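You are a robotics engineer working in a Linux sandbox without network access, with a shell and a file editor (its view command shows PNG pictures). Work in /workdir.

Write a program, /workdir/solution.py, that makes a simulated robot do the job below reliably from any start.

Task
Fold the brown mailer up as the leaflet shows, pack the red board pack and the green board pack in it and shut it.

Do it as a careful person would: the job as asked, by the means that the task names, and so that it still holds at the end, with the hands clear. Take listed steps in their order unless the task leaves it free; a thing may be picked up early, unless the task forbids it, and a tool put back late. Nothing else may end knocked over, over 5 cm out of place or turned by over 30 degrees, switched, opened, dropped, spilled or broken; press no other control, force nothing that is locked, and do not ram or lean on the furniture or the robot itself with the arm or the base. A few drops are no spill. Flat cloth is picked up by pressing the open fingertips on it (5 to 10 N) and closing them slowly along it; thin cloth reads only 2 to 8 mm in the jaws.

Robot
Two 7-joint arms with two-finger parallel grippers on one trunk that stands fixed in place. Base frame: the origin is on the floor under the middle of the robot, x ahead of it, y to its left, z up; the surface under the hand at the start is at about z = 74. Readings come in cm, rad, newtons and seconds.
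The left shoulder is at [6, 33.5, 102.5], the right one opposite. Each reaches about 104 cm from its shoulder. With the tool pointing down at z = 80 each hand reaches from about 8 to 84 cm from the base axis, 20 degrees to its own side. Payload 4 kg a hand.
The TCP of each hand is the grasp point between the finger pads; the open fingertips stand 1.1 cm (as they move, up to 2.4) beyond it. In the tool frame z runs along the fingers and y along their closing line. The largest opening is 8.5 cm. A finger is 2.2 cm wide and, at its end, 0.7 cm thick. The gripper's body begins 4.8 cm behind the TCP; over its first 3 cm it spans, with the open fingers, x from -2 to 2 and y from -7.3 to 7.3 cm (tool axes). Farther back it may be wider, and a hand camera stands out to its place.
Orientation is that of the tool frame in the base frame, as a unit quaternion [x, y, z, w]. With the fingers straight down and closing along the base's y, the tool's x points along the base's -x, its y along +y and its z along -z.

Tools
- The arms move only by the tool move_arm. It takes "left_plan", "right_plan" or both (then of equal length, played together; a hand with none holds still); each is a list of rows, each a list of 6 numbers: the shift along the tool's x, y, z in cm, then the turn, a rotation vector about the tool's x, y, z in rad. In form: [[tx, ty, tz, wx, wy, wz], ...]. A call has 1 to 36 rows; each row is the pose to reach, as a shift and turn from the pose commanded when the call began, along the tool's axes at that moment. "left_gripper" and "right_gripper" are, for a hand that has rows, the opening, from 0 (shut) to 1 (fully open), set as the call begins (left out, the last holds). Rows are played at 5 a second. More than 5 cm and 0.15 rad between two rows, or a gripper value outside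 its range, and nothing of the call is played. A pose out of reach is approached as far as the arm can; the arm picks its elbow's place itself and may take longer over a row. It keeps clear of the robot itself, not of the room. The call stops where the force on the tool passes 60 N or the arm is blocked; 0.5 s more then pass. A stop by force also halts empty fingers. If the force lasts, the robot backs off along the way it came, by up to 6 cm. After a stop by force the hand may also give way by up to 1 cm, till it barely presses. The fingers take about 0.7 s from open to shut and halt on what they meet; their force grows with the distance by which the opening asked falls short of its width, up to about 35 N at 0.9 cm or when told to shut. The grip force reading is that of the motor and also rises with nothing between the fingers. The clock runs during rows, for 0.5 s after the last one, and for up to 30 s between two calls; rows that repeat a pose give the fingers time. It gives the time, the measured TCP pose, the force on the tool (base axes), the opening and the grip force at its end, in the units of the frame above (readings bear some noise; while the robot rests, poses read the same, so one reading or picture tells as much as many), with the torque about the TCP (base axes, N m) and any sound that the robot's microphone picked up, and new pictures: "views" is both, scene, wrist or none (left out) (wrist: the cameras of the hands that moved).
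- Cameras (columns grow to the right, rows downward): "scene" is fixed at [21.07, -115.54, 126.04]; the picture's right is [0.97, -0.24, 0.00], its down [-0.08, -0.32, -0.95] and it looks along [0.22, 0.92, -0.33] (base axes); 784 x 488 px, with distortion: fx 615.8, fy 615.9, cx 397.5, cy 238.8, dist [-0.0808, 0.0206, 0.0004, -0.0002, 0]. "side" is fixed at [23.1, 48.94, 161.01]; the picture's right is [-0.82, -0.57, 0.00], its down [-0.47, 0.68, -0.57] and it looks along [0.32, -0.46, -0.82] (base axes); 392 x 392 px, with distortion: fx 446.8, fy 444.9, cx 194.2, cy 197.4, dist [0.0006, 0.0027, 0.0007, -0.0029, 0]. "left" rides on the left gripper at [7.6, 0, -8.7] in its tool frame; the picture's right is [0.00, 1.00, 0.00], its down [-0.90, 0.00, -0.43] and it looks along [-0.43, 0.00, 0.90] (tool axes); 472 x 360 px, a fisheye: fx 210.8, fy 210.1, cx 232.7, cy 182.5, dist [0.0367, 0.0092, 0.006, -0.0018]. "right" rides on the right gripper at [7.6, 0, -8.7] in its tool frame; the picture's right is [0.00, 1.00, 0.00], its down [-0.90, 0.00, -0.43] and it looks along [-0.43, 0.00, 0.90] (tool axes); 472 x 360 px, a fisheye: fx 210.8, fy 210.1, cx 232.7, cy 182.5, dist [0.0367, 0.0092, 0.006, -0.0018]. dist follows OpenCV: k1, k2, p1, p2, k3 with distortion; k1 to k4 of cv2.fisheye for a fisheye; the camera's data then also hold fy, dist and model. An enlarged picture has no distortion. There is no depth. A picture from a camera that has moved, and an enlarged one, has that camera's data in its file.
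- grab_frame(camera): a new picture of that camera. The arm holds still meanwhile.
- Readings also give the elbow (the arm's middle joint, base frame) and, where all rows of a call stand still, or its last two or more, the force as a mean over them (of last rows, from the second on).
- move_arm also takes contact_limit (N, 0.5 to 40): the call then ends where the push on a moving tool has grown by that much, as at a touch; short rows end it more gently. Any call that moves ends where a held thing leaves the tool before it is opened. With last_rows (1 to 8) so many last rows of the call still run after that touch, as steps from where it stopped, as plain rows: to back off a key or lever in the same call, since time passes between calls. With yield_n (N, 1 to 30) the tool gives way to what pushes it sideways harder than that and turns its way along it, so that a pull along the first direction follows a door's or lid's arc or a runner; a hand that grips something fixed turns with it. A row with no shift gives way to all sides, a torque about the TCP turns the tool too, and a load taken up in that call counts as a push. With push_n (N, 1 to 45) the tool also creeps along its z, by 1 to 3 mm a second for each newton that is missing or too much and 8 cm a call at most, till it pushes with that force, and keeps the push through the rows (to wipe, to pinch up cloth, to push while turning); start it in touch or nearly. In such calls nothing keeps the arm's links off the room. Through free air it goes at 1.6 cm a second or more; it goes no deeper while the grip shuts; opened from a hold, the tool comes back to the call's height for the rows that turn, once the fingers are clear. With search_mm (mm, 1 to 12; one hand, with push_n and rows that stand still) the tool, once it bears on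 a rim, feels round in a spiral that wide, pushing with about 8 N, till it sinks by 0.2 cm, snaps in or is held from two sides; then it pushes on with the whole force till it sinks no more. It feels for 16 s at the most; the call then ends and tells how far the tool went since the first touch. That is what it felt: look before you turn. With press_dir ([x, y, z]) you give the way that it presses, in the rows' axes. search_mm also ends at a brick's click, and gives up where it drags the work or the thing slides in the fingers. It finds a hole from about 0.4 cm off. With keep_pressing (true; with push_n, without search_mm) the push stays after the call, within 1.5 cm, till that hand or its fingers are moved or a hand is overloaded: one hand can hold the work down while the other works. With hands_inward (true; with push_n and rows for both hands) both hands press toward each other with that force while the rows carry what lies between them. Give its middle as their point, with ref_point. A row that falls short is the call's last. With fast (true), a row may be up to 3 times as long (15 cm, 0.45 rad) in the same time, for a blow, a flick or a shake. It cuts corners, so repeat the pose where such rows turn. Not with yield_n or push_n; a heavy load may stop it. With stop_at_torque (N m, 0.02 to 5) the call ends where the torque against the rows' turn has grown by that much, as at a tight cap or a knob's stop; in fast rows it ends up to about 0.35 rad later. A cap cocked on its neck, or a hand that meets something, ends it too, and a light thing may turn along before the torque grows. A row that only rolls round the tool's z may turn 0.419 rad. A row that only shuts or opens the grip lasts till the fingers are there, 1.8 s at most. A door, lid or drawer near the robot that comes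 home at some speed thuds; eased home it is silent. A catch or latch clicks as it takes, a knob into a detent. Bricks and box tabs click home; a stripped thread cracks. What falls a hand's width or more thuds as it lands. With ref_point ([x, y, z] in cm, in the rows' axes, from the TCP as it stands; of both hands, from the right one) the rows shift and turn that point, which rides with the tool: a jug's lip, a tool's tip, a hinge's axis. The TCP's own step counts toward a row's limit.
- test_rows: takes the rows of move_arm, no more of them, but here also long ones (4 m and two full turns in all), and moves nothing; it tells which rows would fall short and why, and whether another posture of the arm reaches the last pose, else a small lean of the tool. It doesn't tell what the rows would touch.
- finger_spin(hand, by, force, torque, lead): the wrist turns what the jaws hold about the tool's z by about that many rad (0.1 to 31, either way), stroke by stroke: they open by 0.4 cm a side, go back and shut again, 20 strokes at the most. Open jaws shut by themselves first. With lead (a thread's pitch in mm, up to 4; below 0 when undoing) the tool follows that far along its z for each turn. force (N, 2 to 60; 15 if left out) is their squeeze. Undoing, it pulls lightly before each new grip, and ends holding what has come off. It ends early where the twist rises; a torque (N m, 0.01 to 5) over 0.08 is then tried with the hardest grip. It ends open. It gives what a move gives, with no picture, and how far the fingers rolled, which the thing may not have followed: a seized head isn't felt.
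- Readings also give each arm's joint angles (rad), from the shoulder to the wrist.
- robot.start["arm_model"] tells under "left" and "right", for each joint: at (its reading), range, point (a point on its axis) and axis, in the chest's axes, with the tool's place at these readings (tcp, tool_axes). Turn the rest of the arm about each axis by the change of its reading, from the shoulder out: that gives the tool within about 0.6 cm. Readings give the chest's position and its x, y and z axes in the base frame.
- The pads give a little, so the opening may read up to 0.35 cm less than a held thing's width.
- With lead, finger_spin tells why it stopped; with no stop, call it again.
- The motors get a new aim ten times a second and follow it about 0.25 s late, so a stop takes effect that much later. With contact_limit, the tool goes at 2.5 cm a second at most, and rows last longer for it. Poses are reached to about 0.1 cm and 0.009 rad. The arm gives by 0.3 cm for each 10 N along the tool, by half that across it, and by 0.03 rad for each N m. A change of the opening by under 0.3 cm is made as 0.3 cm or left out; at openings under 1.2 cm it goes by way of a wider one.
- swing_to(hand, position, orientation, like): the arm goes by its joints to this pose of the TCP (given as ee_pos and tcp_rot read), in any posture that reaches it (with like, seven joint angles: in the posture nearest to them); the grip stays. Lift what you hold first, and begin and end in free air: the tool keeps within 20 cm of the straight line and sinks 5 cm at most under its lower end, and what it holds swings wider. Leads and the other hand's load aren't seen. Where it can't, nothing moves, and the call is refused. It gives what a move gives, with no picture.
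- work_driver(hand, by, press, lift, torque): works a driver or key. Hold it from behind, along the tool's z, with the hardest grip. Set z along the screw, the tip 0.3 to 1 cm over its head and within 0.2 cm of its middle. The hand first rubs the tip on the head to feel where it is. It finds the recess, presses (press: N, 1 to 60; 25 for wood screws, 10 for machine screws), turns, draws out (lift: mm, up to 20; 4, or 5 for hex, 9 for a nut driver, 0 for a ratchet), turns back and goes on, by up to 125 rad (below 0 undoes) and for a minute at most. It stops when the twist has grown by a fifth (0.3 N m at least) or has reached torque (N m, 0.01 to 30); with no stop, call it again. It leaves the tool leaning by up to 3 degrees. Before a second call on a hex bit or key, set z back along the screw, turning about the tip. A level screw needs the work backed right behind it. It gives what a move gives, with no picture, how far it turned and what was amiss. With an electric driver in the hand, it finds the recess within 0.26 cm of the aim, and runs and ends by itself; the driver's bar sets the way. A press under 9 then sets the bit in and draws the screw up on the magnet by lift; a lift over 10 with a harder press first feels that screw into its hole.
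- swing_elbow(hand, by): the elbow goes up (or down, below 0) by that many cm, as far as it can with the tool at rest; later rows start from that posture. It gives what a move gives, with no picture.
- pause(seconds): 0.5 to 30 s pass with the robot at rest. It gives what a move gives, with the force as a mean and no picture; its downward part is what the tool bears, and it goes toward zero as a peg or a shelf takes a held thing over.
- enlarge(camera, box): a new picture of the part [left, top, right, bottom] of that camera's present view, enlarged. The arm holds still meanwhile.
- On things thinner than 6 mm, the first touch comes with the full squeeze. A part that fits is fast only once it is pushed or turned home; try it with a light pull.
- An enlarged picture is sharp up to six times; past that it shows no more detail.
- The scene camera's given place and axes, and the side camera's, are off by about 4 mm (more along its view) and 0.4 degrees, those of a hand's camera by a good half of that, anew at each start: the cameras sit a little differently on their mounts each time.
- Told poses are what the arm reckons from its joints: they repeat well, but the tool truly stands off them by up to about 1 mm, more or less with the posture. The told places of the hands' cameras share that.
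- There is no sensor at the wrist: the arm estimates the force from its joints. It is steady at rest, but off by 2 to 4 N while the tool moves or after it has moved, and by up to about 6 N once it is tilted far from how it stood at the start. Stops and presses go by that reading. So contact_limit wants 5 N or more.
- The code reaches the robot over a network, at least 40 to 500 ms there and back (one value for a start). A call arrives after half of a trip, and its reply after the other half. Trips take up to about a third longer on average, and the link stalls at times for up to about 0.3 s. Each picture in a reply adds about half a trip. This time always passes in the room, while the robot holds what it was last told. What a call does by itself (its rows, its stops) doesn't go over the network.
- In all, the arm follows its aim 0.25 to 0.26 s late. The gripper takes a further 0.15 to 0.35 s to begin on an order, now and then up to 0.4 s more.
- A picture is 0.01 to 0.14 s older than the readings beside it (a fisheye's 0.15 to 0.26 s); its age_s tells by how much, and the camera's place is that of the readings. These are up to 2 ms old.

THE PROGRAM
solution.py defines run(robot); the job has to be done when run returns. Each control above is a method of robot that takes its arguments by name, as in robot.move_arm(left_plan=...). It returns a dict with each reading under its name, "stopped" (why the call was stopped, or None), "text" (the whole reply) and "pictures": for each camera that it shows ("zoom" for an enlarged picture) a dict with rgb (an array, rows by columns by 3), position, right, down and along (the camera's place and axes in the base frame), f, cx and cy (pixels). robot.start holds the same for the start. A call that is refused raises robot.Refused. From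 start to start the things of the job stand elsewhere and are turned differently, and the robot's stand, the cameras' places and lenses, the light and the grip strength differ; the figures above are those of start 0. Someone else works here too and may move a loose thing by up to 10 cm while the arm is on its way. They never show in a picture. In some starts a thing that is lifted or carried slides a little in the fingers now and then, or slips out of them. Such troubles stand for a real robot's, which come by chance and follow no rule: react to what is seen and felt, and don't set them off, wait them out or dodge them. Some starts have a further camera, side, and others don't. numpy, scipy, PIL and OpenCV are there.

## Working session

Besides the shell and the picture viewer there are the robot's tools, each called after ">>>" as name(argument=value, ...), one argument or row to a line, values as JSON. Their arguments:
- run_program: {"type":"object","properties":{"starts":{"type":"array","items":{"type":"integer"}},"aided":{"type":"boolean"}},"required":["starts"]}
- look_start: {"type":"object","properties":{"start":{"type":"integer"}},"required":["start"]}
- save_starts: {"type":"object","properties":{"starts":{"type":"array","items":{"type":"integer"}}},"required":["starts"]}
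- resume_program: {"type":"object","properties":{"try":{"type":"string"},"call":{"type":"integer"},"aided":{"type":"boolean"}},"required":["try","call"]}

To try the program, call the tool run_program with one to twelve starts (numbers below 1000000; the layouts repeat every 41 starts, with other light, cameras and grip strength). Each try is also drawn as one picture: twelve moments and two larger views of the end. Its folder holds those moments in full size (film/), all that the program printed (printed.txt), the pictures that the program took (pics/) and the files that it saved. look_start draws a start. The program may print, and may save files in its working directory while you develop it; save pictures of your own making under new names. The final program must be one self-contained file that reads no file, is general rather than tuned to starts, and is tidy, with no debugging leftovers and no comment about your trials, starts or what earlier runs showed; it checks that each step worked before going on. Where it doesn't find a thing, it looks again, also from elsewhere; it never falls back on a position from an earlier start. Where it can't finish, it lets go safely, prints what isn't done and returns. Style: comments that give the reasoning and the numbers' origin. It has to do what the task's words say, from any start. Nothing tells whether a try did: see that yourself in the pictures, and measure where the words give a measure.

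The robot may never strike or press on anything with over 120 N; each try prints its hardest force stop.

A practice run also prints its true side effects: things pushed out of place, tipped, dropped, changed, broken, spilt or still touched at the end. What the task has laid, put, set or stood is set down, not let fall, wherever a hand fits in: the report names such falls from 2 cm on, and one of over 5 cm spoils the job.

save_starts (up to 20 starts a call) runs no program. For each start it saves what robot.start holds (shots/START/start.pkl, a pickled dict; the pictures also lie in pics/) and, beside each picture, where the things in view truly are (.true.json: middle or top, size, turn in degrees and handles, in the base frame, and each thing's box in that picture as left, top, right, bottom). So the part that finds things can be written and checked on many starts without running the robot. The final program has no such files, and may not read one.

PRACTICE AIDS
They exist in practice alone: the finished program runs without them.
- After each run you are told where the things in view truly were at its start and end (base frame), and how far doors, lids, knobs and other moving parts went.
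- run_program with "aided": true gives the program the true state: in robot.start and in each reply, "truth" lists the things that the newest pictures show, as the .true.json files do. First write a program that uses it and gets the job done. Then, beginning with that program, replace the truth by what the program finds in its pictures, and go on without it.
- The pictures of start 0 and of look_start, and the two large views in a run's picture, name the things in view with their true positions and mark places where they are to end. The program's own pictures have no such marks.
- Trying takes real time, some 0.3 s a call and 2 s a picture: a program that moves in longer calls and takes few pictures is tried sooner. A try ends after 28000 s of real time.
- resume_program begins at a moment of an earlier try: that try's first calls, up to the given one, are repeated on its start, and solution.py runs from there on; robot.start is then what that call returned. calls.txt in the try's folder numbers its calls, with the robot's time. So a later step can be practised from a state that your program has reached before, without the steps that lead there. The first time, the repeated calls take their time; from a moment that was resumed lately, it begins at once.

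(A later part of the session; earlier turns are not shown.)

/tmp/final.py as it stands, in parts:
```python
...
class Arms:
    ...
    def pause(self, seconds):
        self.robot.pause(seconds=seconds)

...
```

```bash
cd /workdir && sed -n 1300,1560p solution.py
```

```text
            self.wing(s)
        if s < 0 and self.bench.folds['tuck'] < TUCK - SLACK:
            self.tuck_flap(s)
        self.let_wall_go(holder, hold)

    def wing(self, s):
        """The upright lid gives way to a mere push, so the wing is turned between fingers that are nearly
        shut. That gets it half way; then it is squeezed flat against the lid, and springs back to square."""
        hand = HAND_AT[s]

        def fork(angle, z=12.2, r=2.5):
            radial = np.array([s * cos(angle), -sin(angle)])
            return self.box.pose([*([8 * s, LID_HINGE[0]] + r * radial), z], 12 * radial, bearing(radial))

        def astride(u, gap=2.6):
            """One finger behind the lid, and the other before the wing."""
            return self.box.pose([u * s, 6.2, 12.7], [0, 0], 90 - 90 * s, fingertip(gap, -s))

        now = self.bench.folds['wing', s]
        if now < 45:
            self.travel({hand: fork(now, r=7.5)}, 12, grip={hand: 4.5})
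            self.go(hand, fork(now), step=1.5)
            self.go(hand, fork(now), grip=0.6, hold=2)
            self.go(hand, *[fork(angle) for angle in range(15, 121, 15) if angle > now], hold=6)
            self.go(hand, fork(100), fork(80), fork(62))
            self.go(hand, fork(62), grip=2.6, hold=1)
            self.go(hand, fork(62, z=16), step=2)
        self.travel({hand: astride(12.5)}, 16, grip={hand: 2.6})
        self.go(hand, astride(6), step=0.7)
        self.go(hand, astride(6), astride(6, 1.9), grip=1.3, hold=14)
        self.go(hand, astride(6), grip=2.6, hold=2)
        self.go(hand, astride(12), step=1.5)

    def tuck_flap(self, s):
        """Turns the flap between nearly shut fingers that come at 45 degrees from the side and above. The
        lid is leant back meanwhile, which keeps the hand high."""
        hand, box = HAND_AT[s], self.box

        def fork(lid, bend, out=1.9):
            """The fingertips `out` from the crease, with the lid and the flap bent by these angles."""
            flap = np.array([0, *heading(90 + lid + bend)])
            z, x = -unit(flap + [s, 0, 0]), unit(flap - [s, 0, 0])
            axes = box.axes @ np.column_stack([x, np.cross(z, x), z])
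            return backed((box.at([0, *(LID_HINGE + LID * heading(90 + lid))] + out * flap), axes), TIP)

        now = self.bench.folds['tuck']
        self.travel({hand: fork(-2, now, 6.5)}, 22, grip={hand: 7})
        self.go(hand, fork(-2, now), step=1.5)
        self.go(hand, fork(-2, now), grip=0.6, hold=3)
        self.go(hand, fork(-12, 30), fork(-22, 65), fork(-25, 100), step=1, hold=10)
        self.go(hand, fork(-10, 75), fork(8, 52), step=1)
        self.go(hand, fork(8, 52), grip=3.5, hold=2)
        self.go(hand, fork(8, 52, 7), step=1.5)

    def shut(self):
        """The open fingers straddle the tuck flap's crease, one behind the lid and one before the flap. They
        take the lid down and bend the flap past square just as its edge comes to the front wall, so that it
        goes in behind it. The finger on the lid then presses it home."""
        hand, holder, box = 'left', 'right', self.box
        gap, u = 5.0, 2.8  # beside the thumb notch

        def cradle(lid, bend, on_flap=2.6):
            on_lid = -on_flap * cos(bend) + np.sqrt(gap**2 - (on_flap * sin(bend))**2)
            crease = LID_HINGE + LID * heading(90 + lid)
            front = crease + on_flap * heading(90 + lid + bend) + CARD / 2 * heading(lid + bend)
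            back = crease - on_lid * heading(90 + lid) + CARD / 2 * heading(lid)
            return box.pose([u, *front], [0, min(-bearing(back - front), 40)], 0, fingertip(gap, 1))

        # The holder bears on the outer edge of its wall, clear of the wing that slides down inside.
        hold = box.pose([-8.92, -2.5, WALL], [-28, 0], 180, [-0.5, 0, TIP])
        self.travel({holder: raised(hold, 1.5)}, 8, grip={holder: 0})
        self.press(holder, hold, 14)
        way = list(map(cradle, (-12, 0, 12, 24, 36, 46, 55, 62), (52, 54, 60, 68, 80, 94, 106, 107)))
        self.travel({hand: backed(way[0], 2)}, 22, grip={hand: gap})
        self.go(hand, way[0])
        self.go(hand, *way[1:], step=0.8)
        self.go(hand, cradle(69, 106), cradle(74, 105), step=0.5)
        home = box.pose([u, -1.8, 4.5], [0, 3], 0, fingertip(gap, -1))
        self.go(hand, raised(home, 1.5), step=0.5)
        self.go(hand, home, step=0.4, hold=8)
        self.go(hand, raised(home, 5), step=1.5)
        self.go(holder, backed(hold, 5), step=1.5)


# ------------------------------------------------------------------------------------------------- packing

# A grasp is the hand's spin against the pack and its lean about the closing line. Into the box a pack goes
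# held by its width, with the hand leaning away from the lid; to be moved aside it may be held in any way.
PACKING_GRASPS = ((90, 15), (-90, 15))
ALL_GRASPS = tuple(itertools.product((90, -90, 0, 180), (15, 0, -15, 30, -30)))


def pack_pose(pack, grasp, lift=0):
    """The hand about a pack that is `lift` over this frame, with the fingertips 0.3 cm above its bottom."""
    spin, lean = grasp
    place = [0.4, 0, 0.3 + HALF_FINGER * abs(sin(lean)) + lift]
    return pack.sub([0, 0, 0], spin).pose(place, [lean, 0], 0, fingertip(PACK[0], 0))


class Packing(Skills):
    """Moves packs out of the way of the folding, and into the box."""

    def choose_grasp(self, colour, grasps):
        """The hand, the grasp and its margin in cm from obstacles and from the limits of the arm."""
        pack, tops = self.bench.packs[colour], self.bench.obstacles(colour)
        hand = 'left' if pack.origin[1] > self.box.origin[1] / 2 else 'right'

        def margin(grasp):
            pose = pack_pose(pack, grasp)
            return min(room(arm_shape(hand, pose, 7.5), tops), ease(hand, pose), 1.5)

        def awkwardness(spin, lean):
            """Taken by its length, a pack leaves the open fingers little play."""
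            return abs(wrap(pack.yaw + spin)) / 300 + abs(lean - 15) / 100 + 0.8 * (spin % 180 == 0)

        grasp = max(grasps, key=lambda grasp: margin(grasp) - awkwardness(*grasp))
        return hand, grasp, margin(grasp)

    def well_placed(self, colour, spare):
        """Whether the pack is clear of the work by half its diagonal and can be taken for packing."""
        cell = tuple(np.round((self.bench.packs[colour].origin[:2] - GRID[0, 0]) / CELL).astype(int))
        margin = min(self.bench.work_area()[cell] - 4.2, self.choose_grasp(colour, PACKING_GRASPS)[2])
        return margin > spare or self.bench.inside(colour) or self.bench.on_walls(colour)

    def take(self, colour, hand, grasp):
        """Grips the pack and lifts it just off the table."""
        pack = self.bench.packs[colour]
        width = PACK[int(grasp[0] % 180 == 0)]
        self.travel({hand: pack_pose(pack, grasp, 4.5)}, 8, grip={hand: min(width + 2.5, FULL_OPEN)})
        # Someone may move the pack while the hand comes down. The first picture corrects the aim; the
        # second, from just above it, shows that it is still there.
        pack = self.look_again(colour, hand, 2)
        self.go(hand, pack_pose(pack, grasp, 2.5), step=1.5, hold=2)
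        pack = self.look_again(colour, hand, 0.7)
        self.go(hand, pack_pose(pack, grasp), step=0.5, contact_limit=12)
        self.go(hand, pack_pose(pack, grasp), grip=width - 1, hold=3)
        if abs(self.arms.opening(hand) - width) > 0.4:
            raise Trouble(f'the {colour} pack is not between the fingers')
        self.bench.astray.add(colour)
        # It is drawn away from the leaflet before the hand turns it.
        drawn = Frame([min(pack.origin[0], self.bench.foot - 7), *pack.origin[1:]], pack.yaw)
        self.carry(hand, pack_pose(pack, grasp, 1.2), pack_pose(drawn, grasp, 1.2))

    def look_again(self, colour, hand, within):
        """The pack's frame by a picture from this hand, if it lies `within` of where it was last seen."""
        was = self.bench.packs[colour]
        found = self.bench.find_pack([self.bench.view(hand)], colour)
        pack = self.bench.packs[colour]
        if not found or np.linalg.norm(pack.origin - was.origin) > within or abs(pack.yaw - was.yaw) > 15:
            raise Trouble(f'the {colour} pack is not where it was')
        return pack

    def check_grip(self, hand):
        """The fingers are asked for 1 cm less than the pack's width; they get there only if it is gone."""
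        if self.arms.opening(hand) < self.arms.grip[hand] + 0.4:
            raise Trouble('a pack has slipped from the fingers')

    def lower(self, hand, *poses):
        """Lowers a pack gently, and no farther than till it touches: it may have slid in the fingers."""
        self.arms.move({hand: poses}, step=0.45, carrying=True, contact_limit=12)
        self.check_grip(hand)

    def carry(self, hand, *poses):
        """If the way is cut short, the pack is lowered onto what is under it, so that it is not let fall."""
        why = self.arms.move({hand: poses}, step=2.5, carrying=True)
        if why:
            self.go(hand, self.arms.pose[hand], grip=self.arms.grip[hand], hold=2)
        self.check_grip(hand)
        if why:
            self.lower(hand, raised(self.arms.pose[hand], TABLE + TIP - self.arms.pose[hand][0][2]))
            raise Trouble(why)

    def set_down(self, colour, hand, place, grasp):
        """Lets the pack go once it is down. If it touches higher than it can have slid, it has met something
        else, and is kept."""
        goal = pack_pose(place, grasp)
        self.lower(hand, raised(goal, min(2.5, self.arms.pose[hand][0][2] - goal[0][2])), goal)
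        if self.arms.pose[hand][0][2] > goal[0][2] + 1.7:
            return False
        self.go(hand, self.arms.pose[hand], grip=self.arms.grip[hand] + 1.6, hold=2)
        self.go(hand, raised(goal, 2.5), step=1.5)
        self.bench.packs[colour] = place
        self.bench.astray.discard(colour)
        return True

    def stroke(self, hand, poses, gap):
        """Moves a fallen pack that lies too near a wall for a finger to get behind it. The fingertips feel
        for its top at the first pose, press on it with some 3 N and draw it along through the others."""
        self.travel({hand: raised(poses[0], 3.5)}, 9, grip={hand: gap})
        self.arms.move({hand: [raised(poses[0], -1)]}, step=0.25, contact_limit=6)
        touch = self.arms.pose[hand][0][2] - poses[0][0][2]
        self.go(hand, *[raised(pose, touch - 0.15) for pose in poses], step=0.35)

    def lay_flat(self, colour):
        """Draws a tipped pack's upper edge away from the nearer side wall till the pack lies down."""
        pack = self.bench.packs[colour]
        hand, (spin, _), _ = self.choose_grasp(colour, PACKING_GRASPS)
        points = np.vstack(pack_shape(self.bench.rolls[colour]))
        ridge = points[points[:, 2] > points[:, 2].max() - 0.5].mean(axis=0)
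        away = max((1, -1), key=lambda x: abs(abs(self.box.local(pack.at([x, 0, 0]))[0]) - 8.6))
        self.stroke(hand, [pack.pose(ridge + [away * x, 0, z], 10 * heading(spin), spin)
                           for x, z in ((0, 0), (2, -0.05), (4.5, -1))], 0.6)

    def move_aside(self, colour):
        """Sets the pack on the nearest place that is clear of the work, well on the mat, clear of the
        leaflet, in easy reach on its hand's side and a hand's width from the other pack."""
        bench = self.bench
        hand, grasp, _ = self.choose_grasp(colour, ALL_GRASPS)
        pack = bench.packs[colour]
        other = next(frame for name, frame in bench.packs.items() if name != colour)
        x, y = GRID[..., 0], GRID[..., 1]

        def distance(point):
            return np.linalg.norm(GRID - point[:2], axis=2)

        margin = np.min([bench.work_area() - 6, ndimage.distance_transform_edt(bench.free) * CELL - 5,
                         bench.foot - 9 - x, x - 32, 59 - distance(shoulder(hand)), SIDE[hand] * y,
                         distance(other.origin) - 14], axis=0)
        score = np.minimum(margin, 0.5) - 0.02 * distance(pack.origin)
        place = on_table([*GRID.reshape(-1, 2)[score.argmax()], pack.yaw])
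        self.take(colour, hand, grasp)
        self.carry(hand, pack_pose(place, grasp, 1.2))
        if not self.set_down(colour, hand, place, grasp):
            raise Trouble(f'the {colour} pack does not reach the table')

    def pack(self, colour):
        """The packs lie side by side with their length along v, and a finger's room between them. A pack
        travels low, rises beside the box, and crosses the wall with 2 cm to spare in case it has slid."""
        bench = self.bench
        hand, grasp, _ = self.choose_grasp(colour, PACKING_GRASPS)
        s = SIDE[hand]
        goal = 3.3 * s
        for other in PACKS:
            if other != colour and bench.inside(other):
                taken = self.box.local(bench.packs[other].origin)[0]
                goal = -np.sign(taken) * np.clip(6.6 - abs(taken), 3.3, 4.2)

        def spot(u, v):
            return self.box.sub([u, v, CARD], -90 - grasp[0])

        def over(u, v, lift):
            return pack_pose(spot(u, v), grasp, lift)

        way = [over(16 * s, -2.5, 1.2), over(14 * s, -2.5, 6.8), over(goal, -1.9, 6.8), over(goal, -0.9, 4.8)]
        if bench.inside(colour):
            u, v, _ = self.box.local(bench.packs[colour].origin)
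            self.stroke(hand, [over(u, v, PACK[2]), over(goal, -0.2, PACK[2])], 1.5)
        else:
            self.take(colour, hand, grasp)
            self.carry(hand, *(way[2:] if bench.on_walls(colour) else way))
            if not self.set_down(colour, hand, spot(goal, -0.2), grasp):
                # It is put down beside the box, to be gripped afresh.
                self.carry(hand, *way[::-1])
                self.set_down(colour, hand, spot(16 * s, -2.5), grasp)
                raise Trouble(f'the {colour} pack does not reach the bottom of the box')
        self.go(hand, over(goal, -1.5, 5.5), over(4 * s, -5, 9), step=2.5)


# ------------------------------------------------------------------------------------------------- the job

TRIES = 5
```

```bash
cd /workdir && ./steps 87; for s in 12301 12307 12314; do echo $s; ./seq runs/088_start$s | head -10; done; cat > solution.py <<'E'
def run(robot):
    print(robot.start['stopped'])
    print(robot.start['text'])
    print(robot.pause(seconds=1.0)['text'])
E
```

```text
12302: 8 3 4 17 32 23 | 18 19 28 22 40 34 24 32 17 17 17 = 11
12313: 8 3 4 19 3 18 3 33 25 | 19 19 28 22 41 34 24 32 18 17 17 = 11
12323: 8 3 4 17 32 23 16 | 18 19 28 22 41 35 24 32 17 19 18 = 11
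12325: 8 3 4 11 16 33 29 23 | 18 19 28 28 34 35 24 32 17 17 17 = 11
12327: 8 3 4 11 3 31 | 18 19 28 22 41 35 24 31 17 17 17 = 11
12329: 8 3 4 17 3 32 23 | 18 19 22 28 34 42 25 32 17 17 17 = 11
12331: 8 3 4 17 16 32 36 23 | 18 19 28 28 34 34 24 32 17 17 17 = 11
12333: 8 3 4 17 32 23 | 18 19 22 28 36 40 24 32 17 17 17 = 11
12335: 8 3 4 17 3 32 | 19 19 22 28 34 41 24 32 18 17 17 = 11
12336: 8 3 4 17 3 16 3 15 35 23 | 18 19 22 28 35 40 25 32 17 17 17 = 11
12339: 8 3 4 17 32 30 23 | 18 19 28 28 34 34 24 32 17 17 17 = 11
8226: 8 3 4 17 16 29 23 | 19 19 22 28 34 42 24 32 17 17 17 = 11
12301
runs/088_start12301
  1 1.1 .S.S.GG.
  9 25.9 GG.
  12 32.0 .GG.
  16 40.9 ..G.....GG.
  27 63.3 .G.G.........GG.
  43 89.6 GG.
  46 95.3 .TTT...G....................GG.
  77 152.9 ...G.......P...GG.
  95 191.7 ....G.....P.....GG.
12307
runs/088_start12307
  1 1.4 .S.S.GG.
  9 28.4 GG.
  12 35.0 .GG.
  16 44.2 ..G.G.........GG.
  33 72.2 GG.
  36 78.9 .G.....GG.
  46 96.1 .G.G.........GG.
  62 123.8 GG.
  65 130.0 .TT...G.......................S.GG.
12314
runs/088_start12314
  1 1.3 .S.S.GG.
  9 29.6 GG.
  12 35.2 .GG.
  16 43.2 ..G.G.........GG.
  33 67.2 GG.
  36 74.2 .G.....GG.
  46 90.0 .G.G.........GG.
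  62 110.9 GG.
  65 116.2 .TT...G...................GG.
```

>>> resume_program(
  try="088_start12301",
  call=320,
)

```text
start 12301: the program ran to its end; ended at 694 s after 1 calls; force stops 0; side effects: none; picture: runs/089_start12301/film.png
truly, at the start (base frame, cm): brown mailer middle [64.9, -6.5, 74.1], turned 79.0 degrees; red board pack middle [77.1, 14.2, 75.0], turned -142.0 degrees; brown mailer inside top [64.5, -6.4, 74.2], turned 79.0 degrees; green board pack middle [62.4, -39.3, 75.0], turned 122.0 degrees; brown mailer left back ear middle [55.0, -15.8, 74.1], turned to 0.0 degrees (shut 90.0, open 0.0); brown mailer left lid wing middle [47.2, -12.9, 74.1], turned to 0.0 degrees (shut 90.0, open 0.0); brown mailer left inner wall middle [61.7, -22.5, 74.1], turned to 0.0 degrees (shut 90.0, open 0.0); brown mailer left wall top middle [62.1, -20.0, 74.1], turned to 0.0 degrees (shut 90.0, open 0.0); brown mailer left outer wall middle [62.7, -17.5, 74.1], turned to -0.0 degrees (shut 90.0, open 0.0); brown mailer lid middle [49.4, -3.4, 74.1], turned to -0.0 degrees (shut 90.0, open 0.0); brown mailer back wall middle [57.0, -4.9, 74.1], turned to -0.0 degrees (shut 90.0, open 0.0); brown mailer left front ear middle [70.3, -18.8, 74.1], turned to -0.0 degrees (shut 90.0, open 0.0); brown mailer tuck flap middle [42.0, -1.9, 74.1], turned to -0.0 degrees (shut 90.0, open 0.0); locating pin middle [64.5, 70.7, 76.6], turned 90.0 degrees; pin holder middle [64.5, 68.0, 74.8], turned -90.0 degrees; locating pin middle [64.5, 75.2, 76.6], turned 90.0 degrees
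truly, at the end (base frame, cm): brown mailer middle [54.8, -1.2, 74.1], turned 89.0 degrees; red board pack middle [55.2, 2.1, 75.2], turned -91.0 degrees; brown mailer inside top [54.4, -1.2, 74.2], turned 89.0 degrees; green board pack middle [56.5, -17.5, 75.0], turned 97.0 degrees; brown mailer left wall top middle [54.6, -9.8, 78.8], turned to 89.8 degrees (shut 90.0, open 0.0); brown mailer left front ear middle [57.8, -9.8, 76.3], turned to 89.5 degrees (shut 90.0, open 0.0); brown mailer left outer wall middle [54.6, -10.0, 76.5], turned to 89.4 degrees (shut 90.0, open 0.0); brown mailer left inner wall middle [54.6, -9.5, 76.5], turned to 90.2 degrees (shut 90.0, open 0.0); brown mailer left lid wing middle [50.9, -9.2, 84.5], turned to 87.3 degrees (shut 90.0, open 0.0); brown mailer left back ear middle [51.5, -9.7, 76.3], turned to 89.5 degrees (shut 90.0, open 0.0); brown mailer front wall middle [60.3, -1.3, 76.4], turned to 90.2 degrees (shut 90.0, open 0.0); brown mailer lid middle [49.3, -1.1, 84.3], turned to 0.2 degrees (shut 90.0, open 0.0); brown mailer back wall middle [49.2, -1.1, 76.4], turned to 90.6 degrees (shut 90.0, open 0.0); brown mailer tuck flap middle [50.9, -1.1, 91.1], turned to 49.0 degrees (shut 90.0, open 0.0); brown mailer right lid wing middle [51.1, 7.0, 84.5], turned to 85.9 degrees (shut 90.0, open 0.0); brown mailer right wall top middle [54.9, 7.5, 78.8], turned to 91.9 degrees (shut 90.0, open 0.0)
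truly, parts that move: brown mailer left back ear turns from 90 (shut) to 0 (open) degrees: 0 at the start, -18.1 to 153.8 on the way, 89.5 at the end; brown mailer left lid wing turns from 90 (shut) to 0 (open) degrees: 0 at the start, 0 to 153.5 on the way, 87.3 at the end; brown mailer left inner wall turns from 90 (shut) to 0 (open) degrees: 0 at the start, -23.2 to 104.1 on the way, 90.2 at the end; brown mailer left wall top turns from 90 (shut) to 0 (open) degrees: 0 at the start, 0 to 130.8 on the way, 89.8 at the end; brown mailer left outer wall turns from 90 (shut) to 0 (open) degrees: -0 at the start, -0.2 to 90.5 on the way, 89.4 at the end; brown mailer lid turns from 90 (shut) to 0 (open) degrees: -0 at the start, -15.3 to 14 on the way, 0.2 at the end; brown mailer back wall turns from 90 (shut) to 0 (open) degrees: -0 at the start, -0.5 to 148.5 on the way, 90.6 at the end; brown mailer left front ear turns from 90 (shut) to 0 (open) degrees: -0 at the start, -27.7 to 155 on the way, 89.5 at the end
stopped in row 12 (right hand): the held thing left the tool; the commanded pose is now the measured one
time_s: 692.5
left_ee_pos: [49.97, 25.96, 96.36]
left_tcp_rot: [0.965, 0.261, 0.001, 0.002]
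left_wrist_force: [1.0, 1.2, -0.6]
left_torque: [-0.29, 0.17, 0.15]
left_opening: 8.51
left_gripper_force: 0.1
left_joint angles: [0.22, 0.396, 0.093, 1.637, -0.042, 1.107, -0.644]
left_elbow: [22.01, 30.01, 141.31]
right_ee_pos: [57.88, -15.95, 81.65]
right_tcp_rot: [0.991, -0.006, -0.131, 0.001]
right_wrist_force: [-1.2, 0.2, -0.6]
right_torque: [-0.01, -0.13, 0.12]
right_opening: 4.03
right_gripper_force: 0.0
right_joint angles: [0.346, 0.965, 0.155, 1.103, -0.195, 1.34, -0.182]
right_elbow: [38.8, -21.8, 126.38]
right joints allow a turn about the tool's z of: [3.316, -3.84]
chest position: [-0.0, -0.01, 102.48]
chest axes: [[1.0, 0.0, 0.0], [0.0, 1.0, 0.0], [0.0, 0.0, 1.0]]
stopped in row 12 (right hand): the held thing left the tool; the commanded pose is now the measured one
time_s: 694.2
left_ee_pos: [49.97, 25.96, 96.36]
left_tcp_rot: [0.965, 0.261, 0.001, 0.002]
left_wrist_force: [1.0, 1.2, -0.6]
left_mean force: [1.03, 1.18, -0.57]
left_torque: [-0.3, 0.15, 0.15]
left_opening: 8.51
left_gripper_force: 0.0
left_joint angles: [0.22, 0.396, 0.093, 1.637, -0.042, 1.107, -0.644]
left_elbow: [22.01, 30.01, 141.31]
right_ee_pos: [57.88, -15.96, 81.66]
right_tcp_rot: [0.991, -0.006, -0.131, 0.0]
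right_wrist_force: [-1.0, 0.4, -0.4]
right_mean force: [-1.04, 0.33, -0.42]
right_torque: [-0.03, -0.12, 0.13]
right_opening: 4.03
right_gripper_force: 0.1
right_joint angles: [0.344, 0.965, 0.155, 1.103, -0.195, 1.342, -0.182]
right_elbow: [38.8, -21.81, 126.32]
chest position: [-0.0, -0.01, 102.48]
chest axes: [[1.0, 0.0, 0.0], [0.0, 1.0, 0.0], [0.0, 0.0, 1.0]]
```

```bash
cd /workdir && cp /tmp/solution_087.py solution.py && cmp solution.py /tmp/solution_087.py && wc -l solution.py
```

```text
1735 solution.py
```

```bash
cd /workdir && python - <<'E'
import glob, subprocess, re, numpy as np
from PIL import Image
for d in sorted(glob.glob('runs/08[78]_*')):
    L=[l.split() for l in open(d+'/calls.txt')]
    L=[l for l in L if len(l)>=4 and l[0].isdigit()]
    pics=[p for p in sorted(glob.glob(d+'/pics/*.png')) if not p.split('/')[-1].startswith('000')]
    grabs=[i for i,l in enumerate(L) if l[3]=='grab_frame']
    assert len(pics)==len(grabs),(d,len(pics),len(grabs))
    pic=dict(zip(grabs,pics))
    s=''.join({'grab_frame':'G','move_arm':'.'}.get(l[3],'x') for l in L)
    t=np.array([float(l[1]) for l in L])
    out=[]
    for m in re.finditer(r'\.G\.G(\.+)GG',s):
        i=m.start()+3
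        a=np.asarray(Image.open(pic[i]).convert('RGB')).astype(int)[130:240,185:280]
        r=((a[...,0]>a[...,1]+35)&(a[...,0]>a[...,2]+35)&(a[...,1]<a[...,2]+15)).sum(); g=((a[...,1]>a[...,0]+20)&(a[...,1]>a[...,2]+10)).sum()
        out.append(f"  call {i+1} {'red' if r>g else 'green'} {np.round(np.diff(t[i:m.end()-2]),1).tolist()}")
    if len(out)>3 or '12301' in d: print(d); print('\n'.join(out))
    else: print(d, [o.split()[2] for o in out])
E
```

```text
runs/087_start12302 ['green', 'red', 'green']
runs/087_start12313
  call 21 red [2.3, 2.1, 1.1, 1.1, 1.4, 1.7, 1.1, 3.9, 0.9, 2.8]
  call 42 green [2.3, 2.1, 1.0, 2.3, 1.5, 1.7, 1.1, 4.1, 1.4, 2.7]
  call 340 red [2.3, 2.1, 1.0, 4.9, 3.1, 1.7, 1.1, 1.5, 2.6, 3.5]
  call 357 green [2.2, 2.1, 1.9, 4.4, 3.1, 1.7, 1.1, 2.2, 2.8, 3.3]
runs/087_start12323
  call 20 red [2.3, 2.2, 1.1, 1.4, 1.5, 1.8, 0.9, 4.0, 2.8]
  call 91 red [2.3, 2.6, 1.1, 1.2, 1.5, 1.8, 1.1, 4.0, 3.5]
  call 326 red [2.3, 2.1, 1.2, 4.7, 3.2, 1.8, 1.1, 1.5, 2.0, 2.7]
  call 344 green [2.4, 2.1, 1.3, 3.6, 2.8, 3.2, 2.4, 1.1, 1.7, 2.9, 3.5]
runs/087_start12325 ['green', 'red', 'green']
runs/087_start12327 ['red', 'green']
runs/087_start12329 ['red', 'red', 'green']
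runs/087_start12331
  call 20 red [2.5, 2.2, 1.3, 1.7, 1.7, 1.8, 1.2, 2.7, 2.8]
  call 36 green [2.6, 2.0, 1.2, 1.3, 1.6, 1.9, 1.3, 2.1, 2.6]
  call 360 red [2.4, 2.3, 1.3, 3.8, 3.3, 1.8, 1.2, 2.4, 2.2, 2.7]
  call 377 green [2.5, 2.3, 1.2, 4.4, 3.2, 2.0, 1.2, 1.9, 2.8, 3.6]
runs/087_start12333 ['green', 'red', 'green']
runs/087_start12335 ['green', 'red', 'green']
runs/087_start12336
  call 20 red [2.5, 2.2, 1.2, 1.2, 1.6, 1.8, 1.3, 3.8, 2.6]
  call 39 green [2.4, 2.2, 1.2, 1.2, 1.6, 1.7, 1.2, 2.2, 2.8]
  call 350 red [2.5, 2.2, 1.2, 4.4, 3.2, 1.8, 1.3, 1.6, 2.3, 2.8]
  call 367 green [2.4, 2.2, 1.2, 4.0, 3.3, 1.8, 1.2, 1.6, 2.0, 2.6]
runs/087_start12339 ['green', 'red', 'green']
runs/087_start8226
  call 20 red [2.2, 2.0, 1.1, 1.0, 1.4, 1.5, 1.0, 2.4, 2.6]
  call 36 green [2.3, 2.0, 1.1, 1.3, 1.4, 1.5, 1.0, 1.8, 2.7]
  call 324 red [2.2, 2.1, 1.0, 4.0, 3.1, 1.4, 1.1, 1.4, 2.3, 2.6]
  call 341 green [2.2, 2.2, 1.0, 3.5, 3.1, 1.6, 1.1, 1.4, 2.0, 2.7]
runs/088_start12301
  call 30 red [2.2, 2.1, 1.8, 2.5, 2.2, 1.7, 1.9, 3.3, 2.7]
  call 299 red [2.3, 1.9, 1.1, 4.0, 3.1, 1.7, 1.1, 1.6, 2.1, 2.7]
  call 316 green [2.2, 2.1, 1.1, 3.0, 1.3, 1.7, 1.6, 1.5, 1.7, 2.7]
  call 333 green [2.7, 2.1, 1.1, 2.8, 3.1, 1.7, 1.1, 1.5, 2.7, 3.5]
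runs/088_start12303 ['green', 'red', 'green']
runs/088_start12304 ['red', 'red', 'green']
runs/088_start12306 ['red', 'green']
runs/088_start12307
  call 20 red [2.4, 2.2, 1.2, 1.5, 1.6, 1.9, 1.2, 2.7, 2.9]
  call 49 green [2.4, 2.2, 1.3, 3.5, 1.7, 2.8, 1.2, 2.3, 2.8]
  call 343 red [2.4, 2.2, 1.2, 5.2, 3.3, 2.2, 1.3, 1.8, 2.5, 2.6]
  call 360 green [2.4, 2.4, 1.2, 4.4, 3.2, 2.3, 1.2, 1.7, 2.2, 3.0]
runs/088_start12308 ['green', 'red', 'green']
runs/088_start12312
  call 20 green [2.1, 2.0, 0.9, 1.2, 1.3, 1.6, 1.0, 2.0, 2.6]
  call 95 red [2.0, 1.9, 1.0, 0.7, 1.4, 1.4, 0.9, 2.0, 2.6]
  call 329 red [2.0, 2.0, 1.0, 4.9, 3.0, 1.5, 1.0, 1.4, 1.8, 2.5]
  call 346 green [2.0, 2.0, 0.9, 4.0, 3.0, 1.9, 1.0, 1.4, 1.9, 2.6]
runs/088_start12314
  call 20 red [1.9, 2.0, 1.0, 1.9, 1.4, 1.5, 1.0, 2.5, 2.9]
  call 49 green [2.0, 1.9, 1.0, 1.6, 1.3, 1.6, 1.0, 2.6, 2.5]
  call 315 red [2.1, 1.9, 1.0, 4.4, 3.0, 1.5, 1.0, 1.4, 1.7, 2.6]
  call 332 green [2.0, 2.0, 1.0, 3.3, 3.0, 1.6, 1.0, 1.3, 2.0, 2.4]
runs/088_start12321
  call 20 red [2.1, 2.0, 0.9, 1.4, 1.3, 1.6, 0.9, 2.0, 2.6]
  call 39 green [2.0, 2.1, 1.0, 1.5, 1.4, 1.5, 1.0, 1.8, 2.3]
  call 334 red [2.0, 2.0, 0.9, 3.9, 3.0, 1.6, 0.9, 1.4, 2.0, 2.7]
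  call 351 green [2.2, 1.9, 1.0, 3.9, 2.9, 2.5, 0.9, 1.4, 2.0, 2.5]
runs/088_start12322 ['green', 'red', 'green']
runs/088_start12330 ['green', 'red', 'green']
runs/088_start12337 ['red', 'green']
```

```bash
cd /workdir && ./seq runs/087_start12336 | head -12; cmp solution.py /tmp/solution_087.py && python -c "import ast;ast.parse(open('solution.py').read());import solution;print('restored file imports, run() present:',callable(solution.run))"; sed -n 1700,1735p solution.py
```

```text
runs/087_start12336
  1 0.9 .S.S.GG.
  9 31.8 GG.
  12 38.3 .GG.
  16 47.9 ..G.G.........GG.
  33 77.5 GG.
  36 84.5 .G.G.........GG.
  52 108.3 GG.
  55 114.7 .TT...G.....GG.
  70 141.7 .TT...........................S.GG.
  105 227.6 .TT...G.............GG.
  128 274.9 ...G.......P...GG.
restored file imports, run() present: True
        for s in (-1, 1):
            yield self.fold(f'folding in the {SIDE_NAME[s]} ears', partial(folding.ears, s),
                            {('back ear', s): 90, ('front ear', s): 90})
        for s, tabs in ((1, 2), (-1, 4)):
            yield self.fold(f'locking the {SIDE_NAME[s]} wall', partial(folding.side_wall, s),
                            {('outer', s): 90, ('top', s): 90, ('inner', s): 90}, tabs)
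        yield self.fold('folding the right wing', partial(folding.lid_flaps, 1), {('wing', 1): 90})
        yield self.fold('folding the left wing and the tuck flap', partial(folding.lid_flaps, -1),
                        {('wing', -1): 90, 'tuck': TUCK})
        # Both packs are checked once more, since the second may have pushed the first.
        for colour in PACKS * 2:
            yield Step(f'packing the {colour} pack', partial(self.packing.pack, colour),
                       partial(bench.packed, colour), pack=colour)
        yield Step('shutting the lid', folding.shut, bench.lid_is_shut, {'lid': 90, 'tuck': 90})

    def work(self):
        steps = list(self.steps())
        finished = {step.what: False for step in steps}
        try:
            self.insist(self.survey)
            for step in steps:
                finished[step.what] = False
                while not step.done():
                    self.attempt(self.preparation() or step)
                finished[step.what] = True
        except self.failures as trouble:
            self.retreat()
            print(f'Stopped: {trouble}. Not done:', '; '.join(itertools.filterfalse(finished.get, finished)))
        else:
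            print('The mailer is folded, holds both packs and is shut.')
            if self.arms.clicks < 4:
                print('Not done: not all four tabs of the side walls were heard to click home.')


def run(robot):
    Job(robot).work()
```

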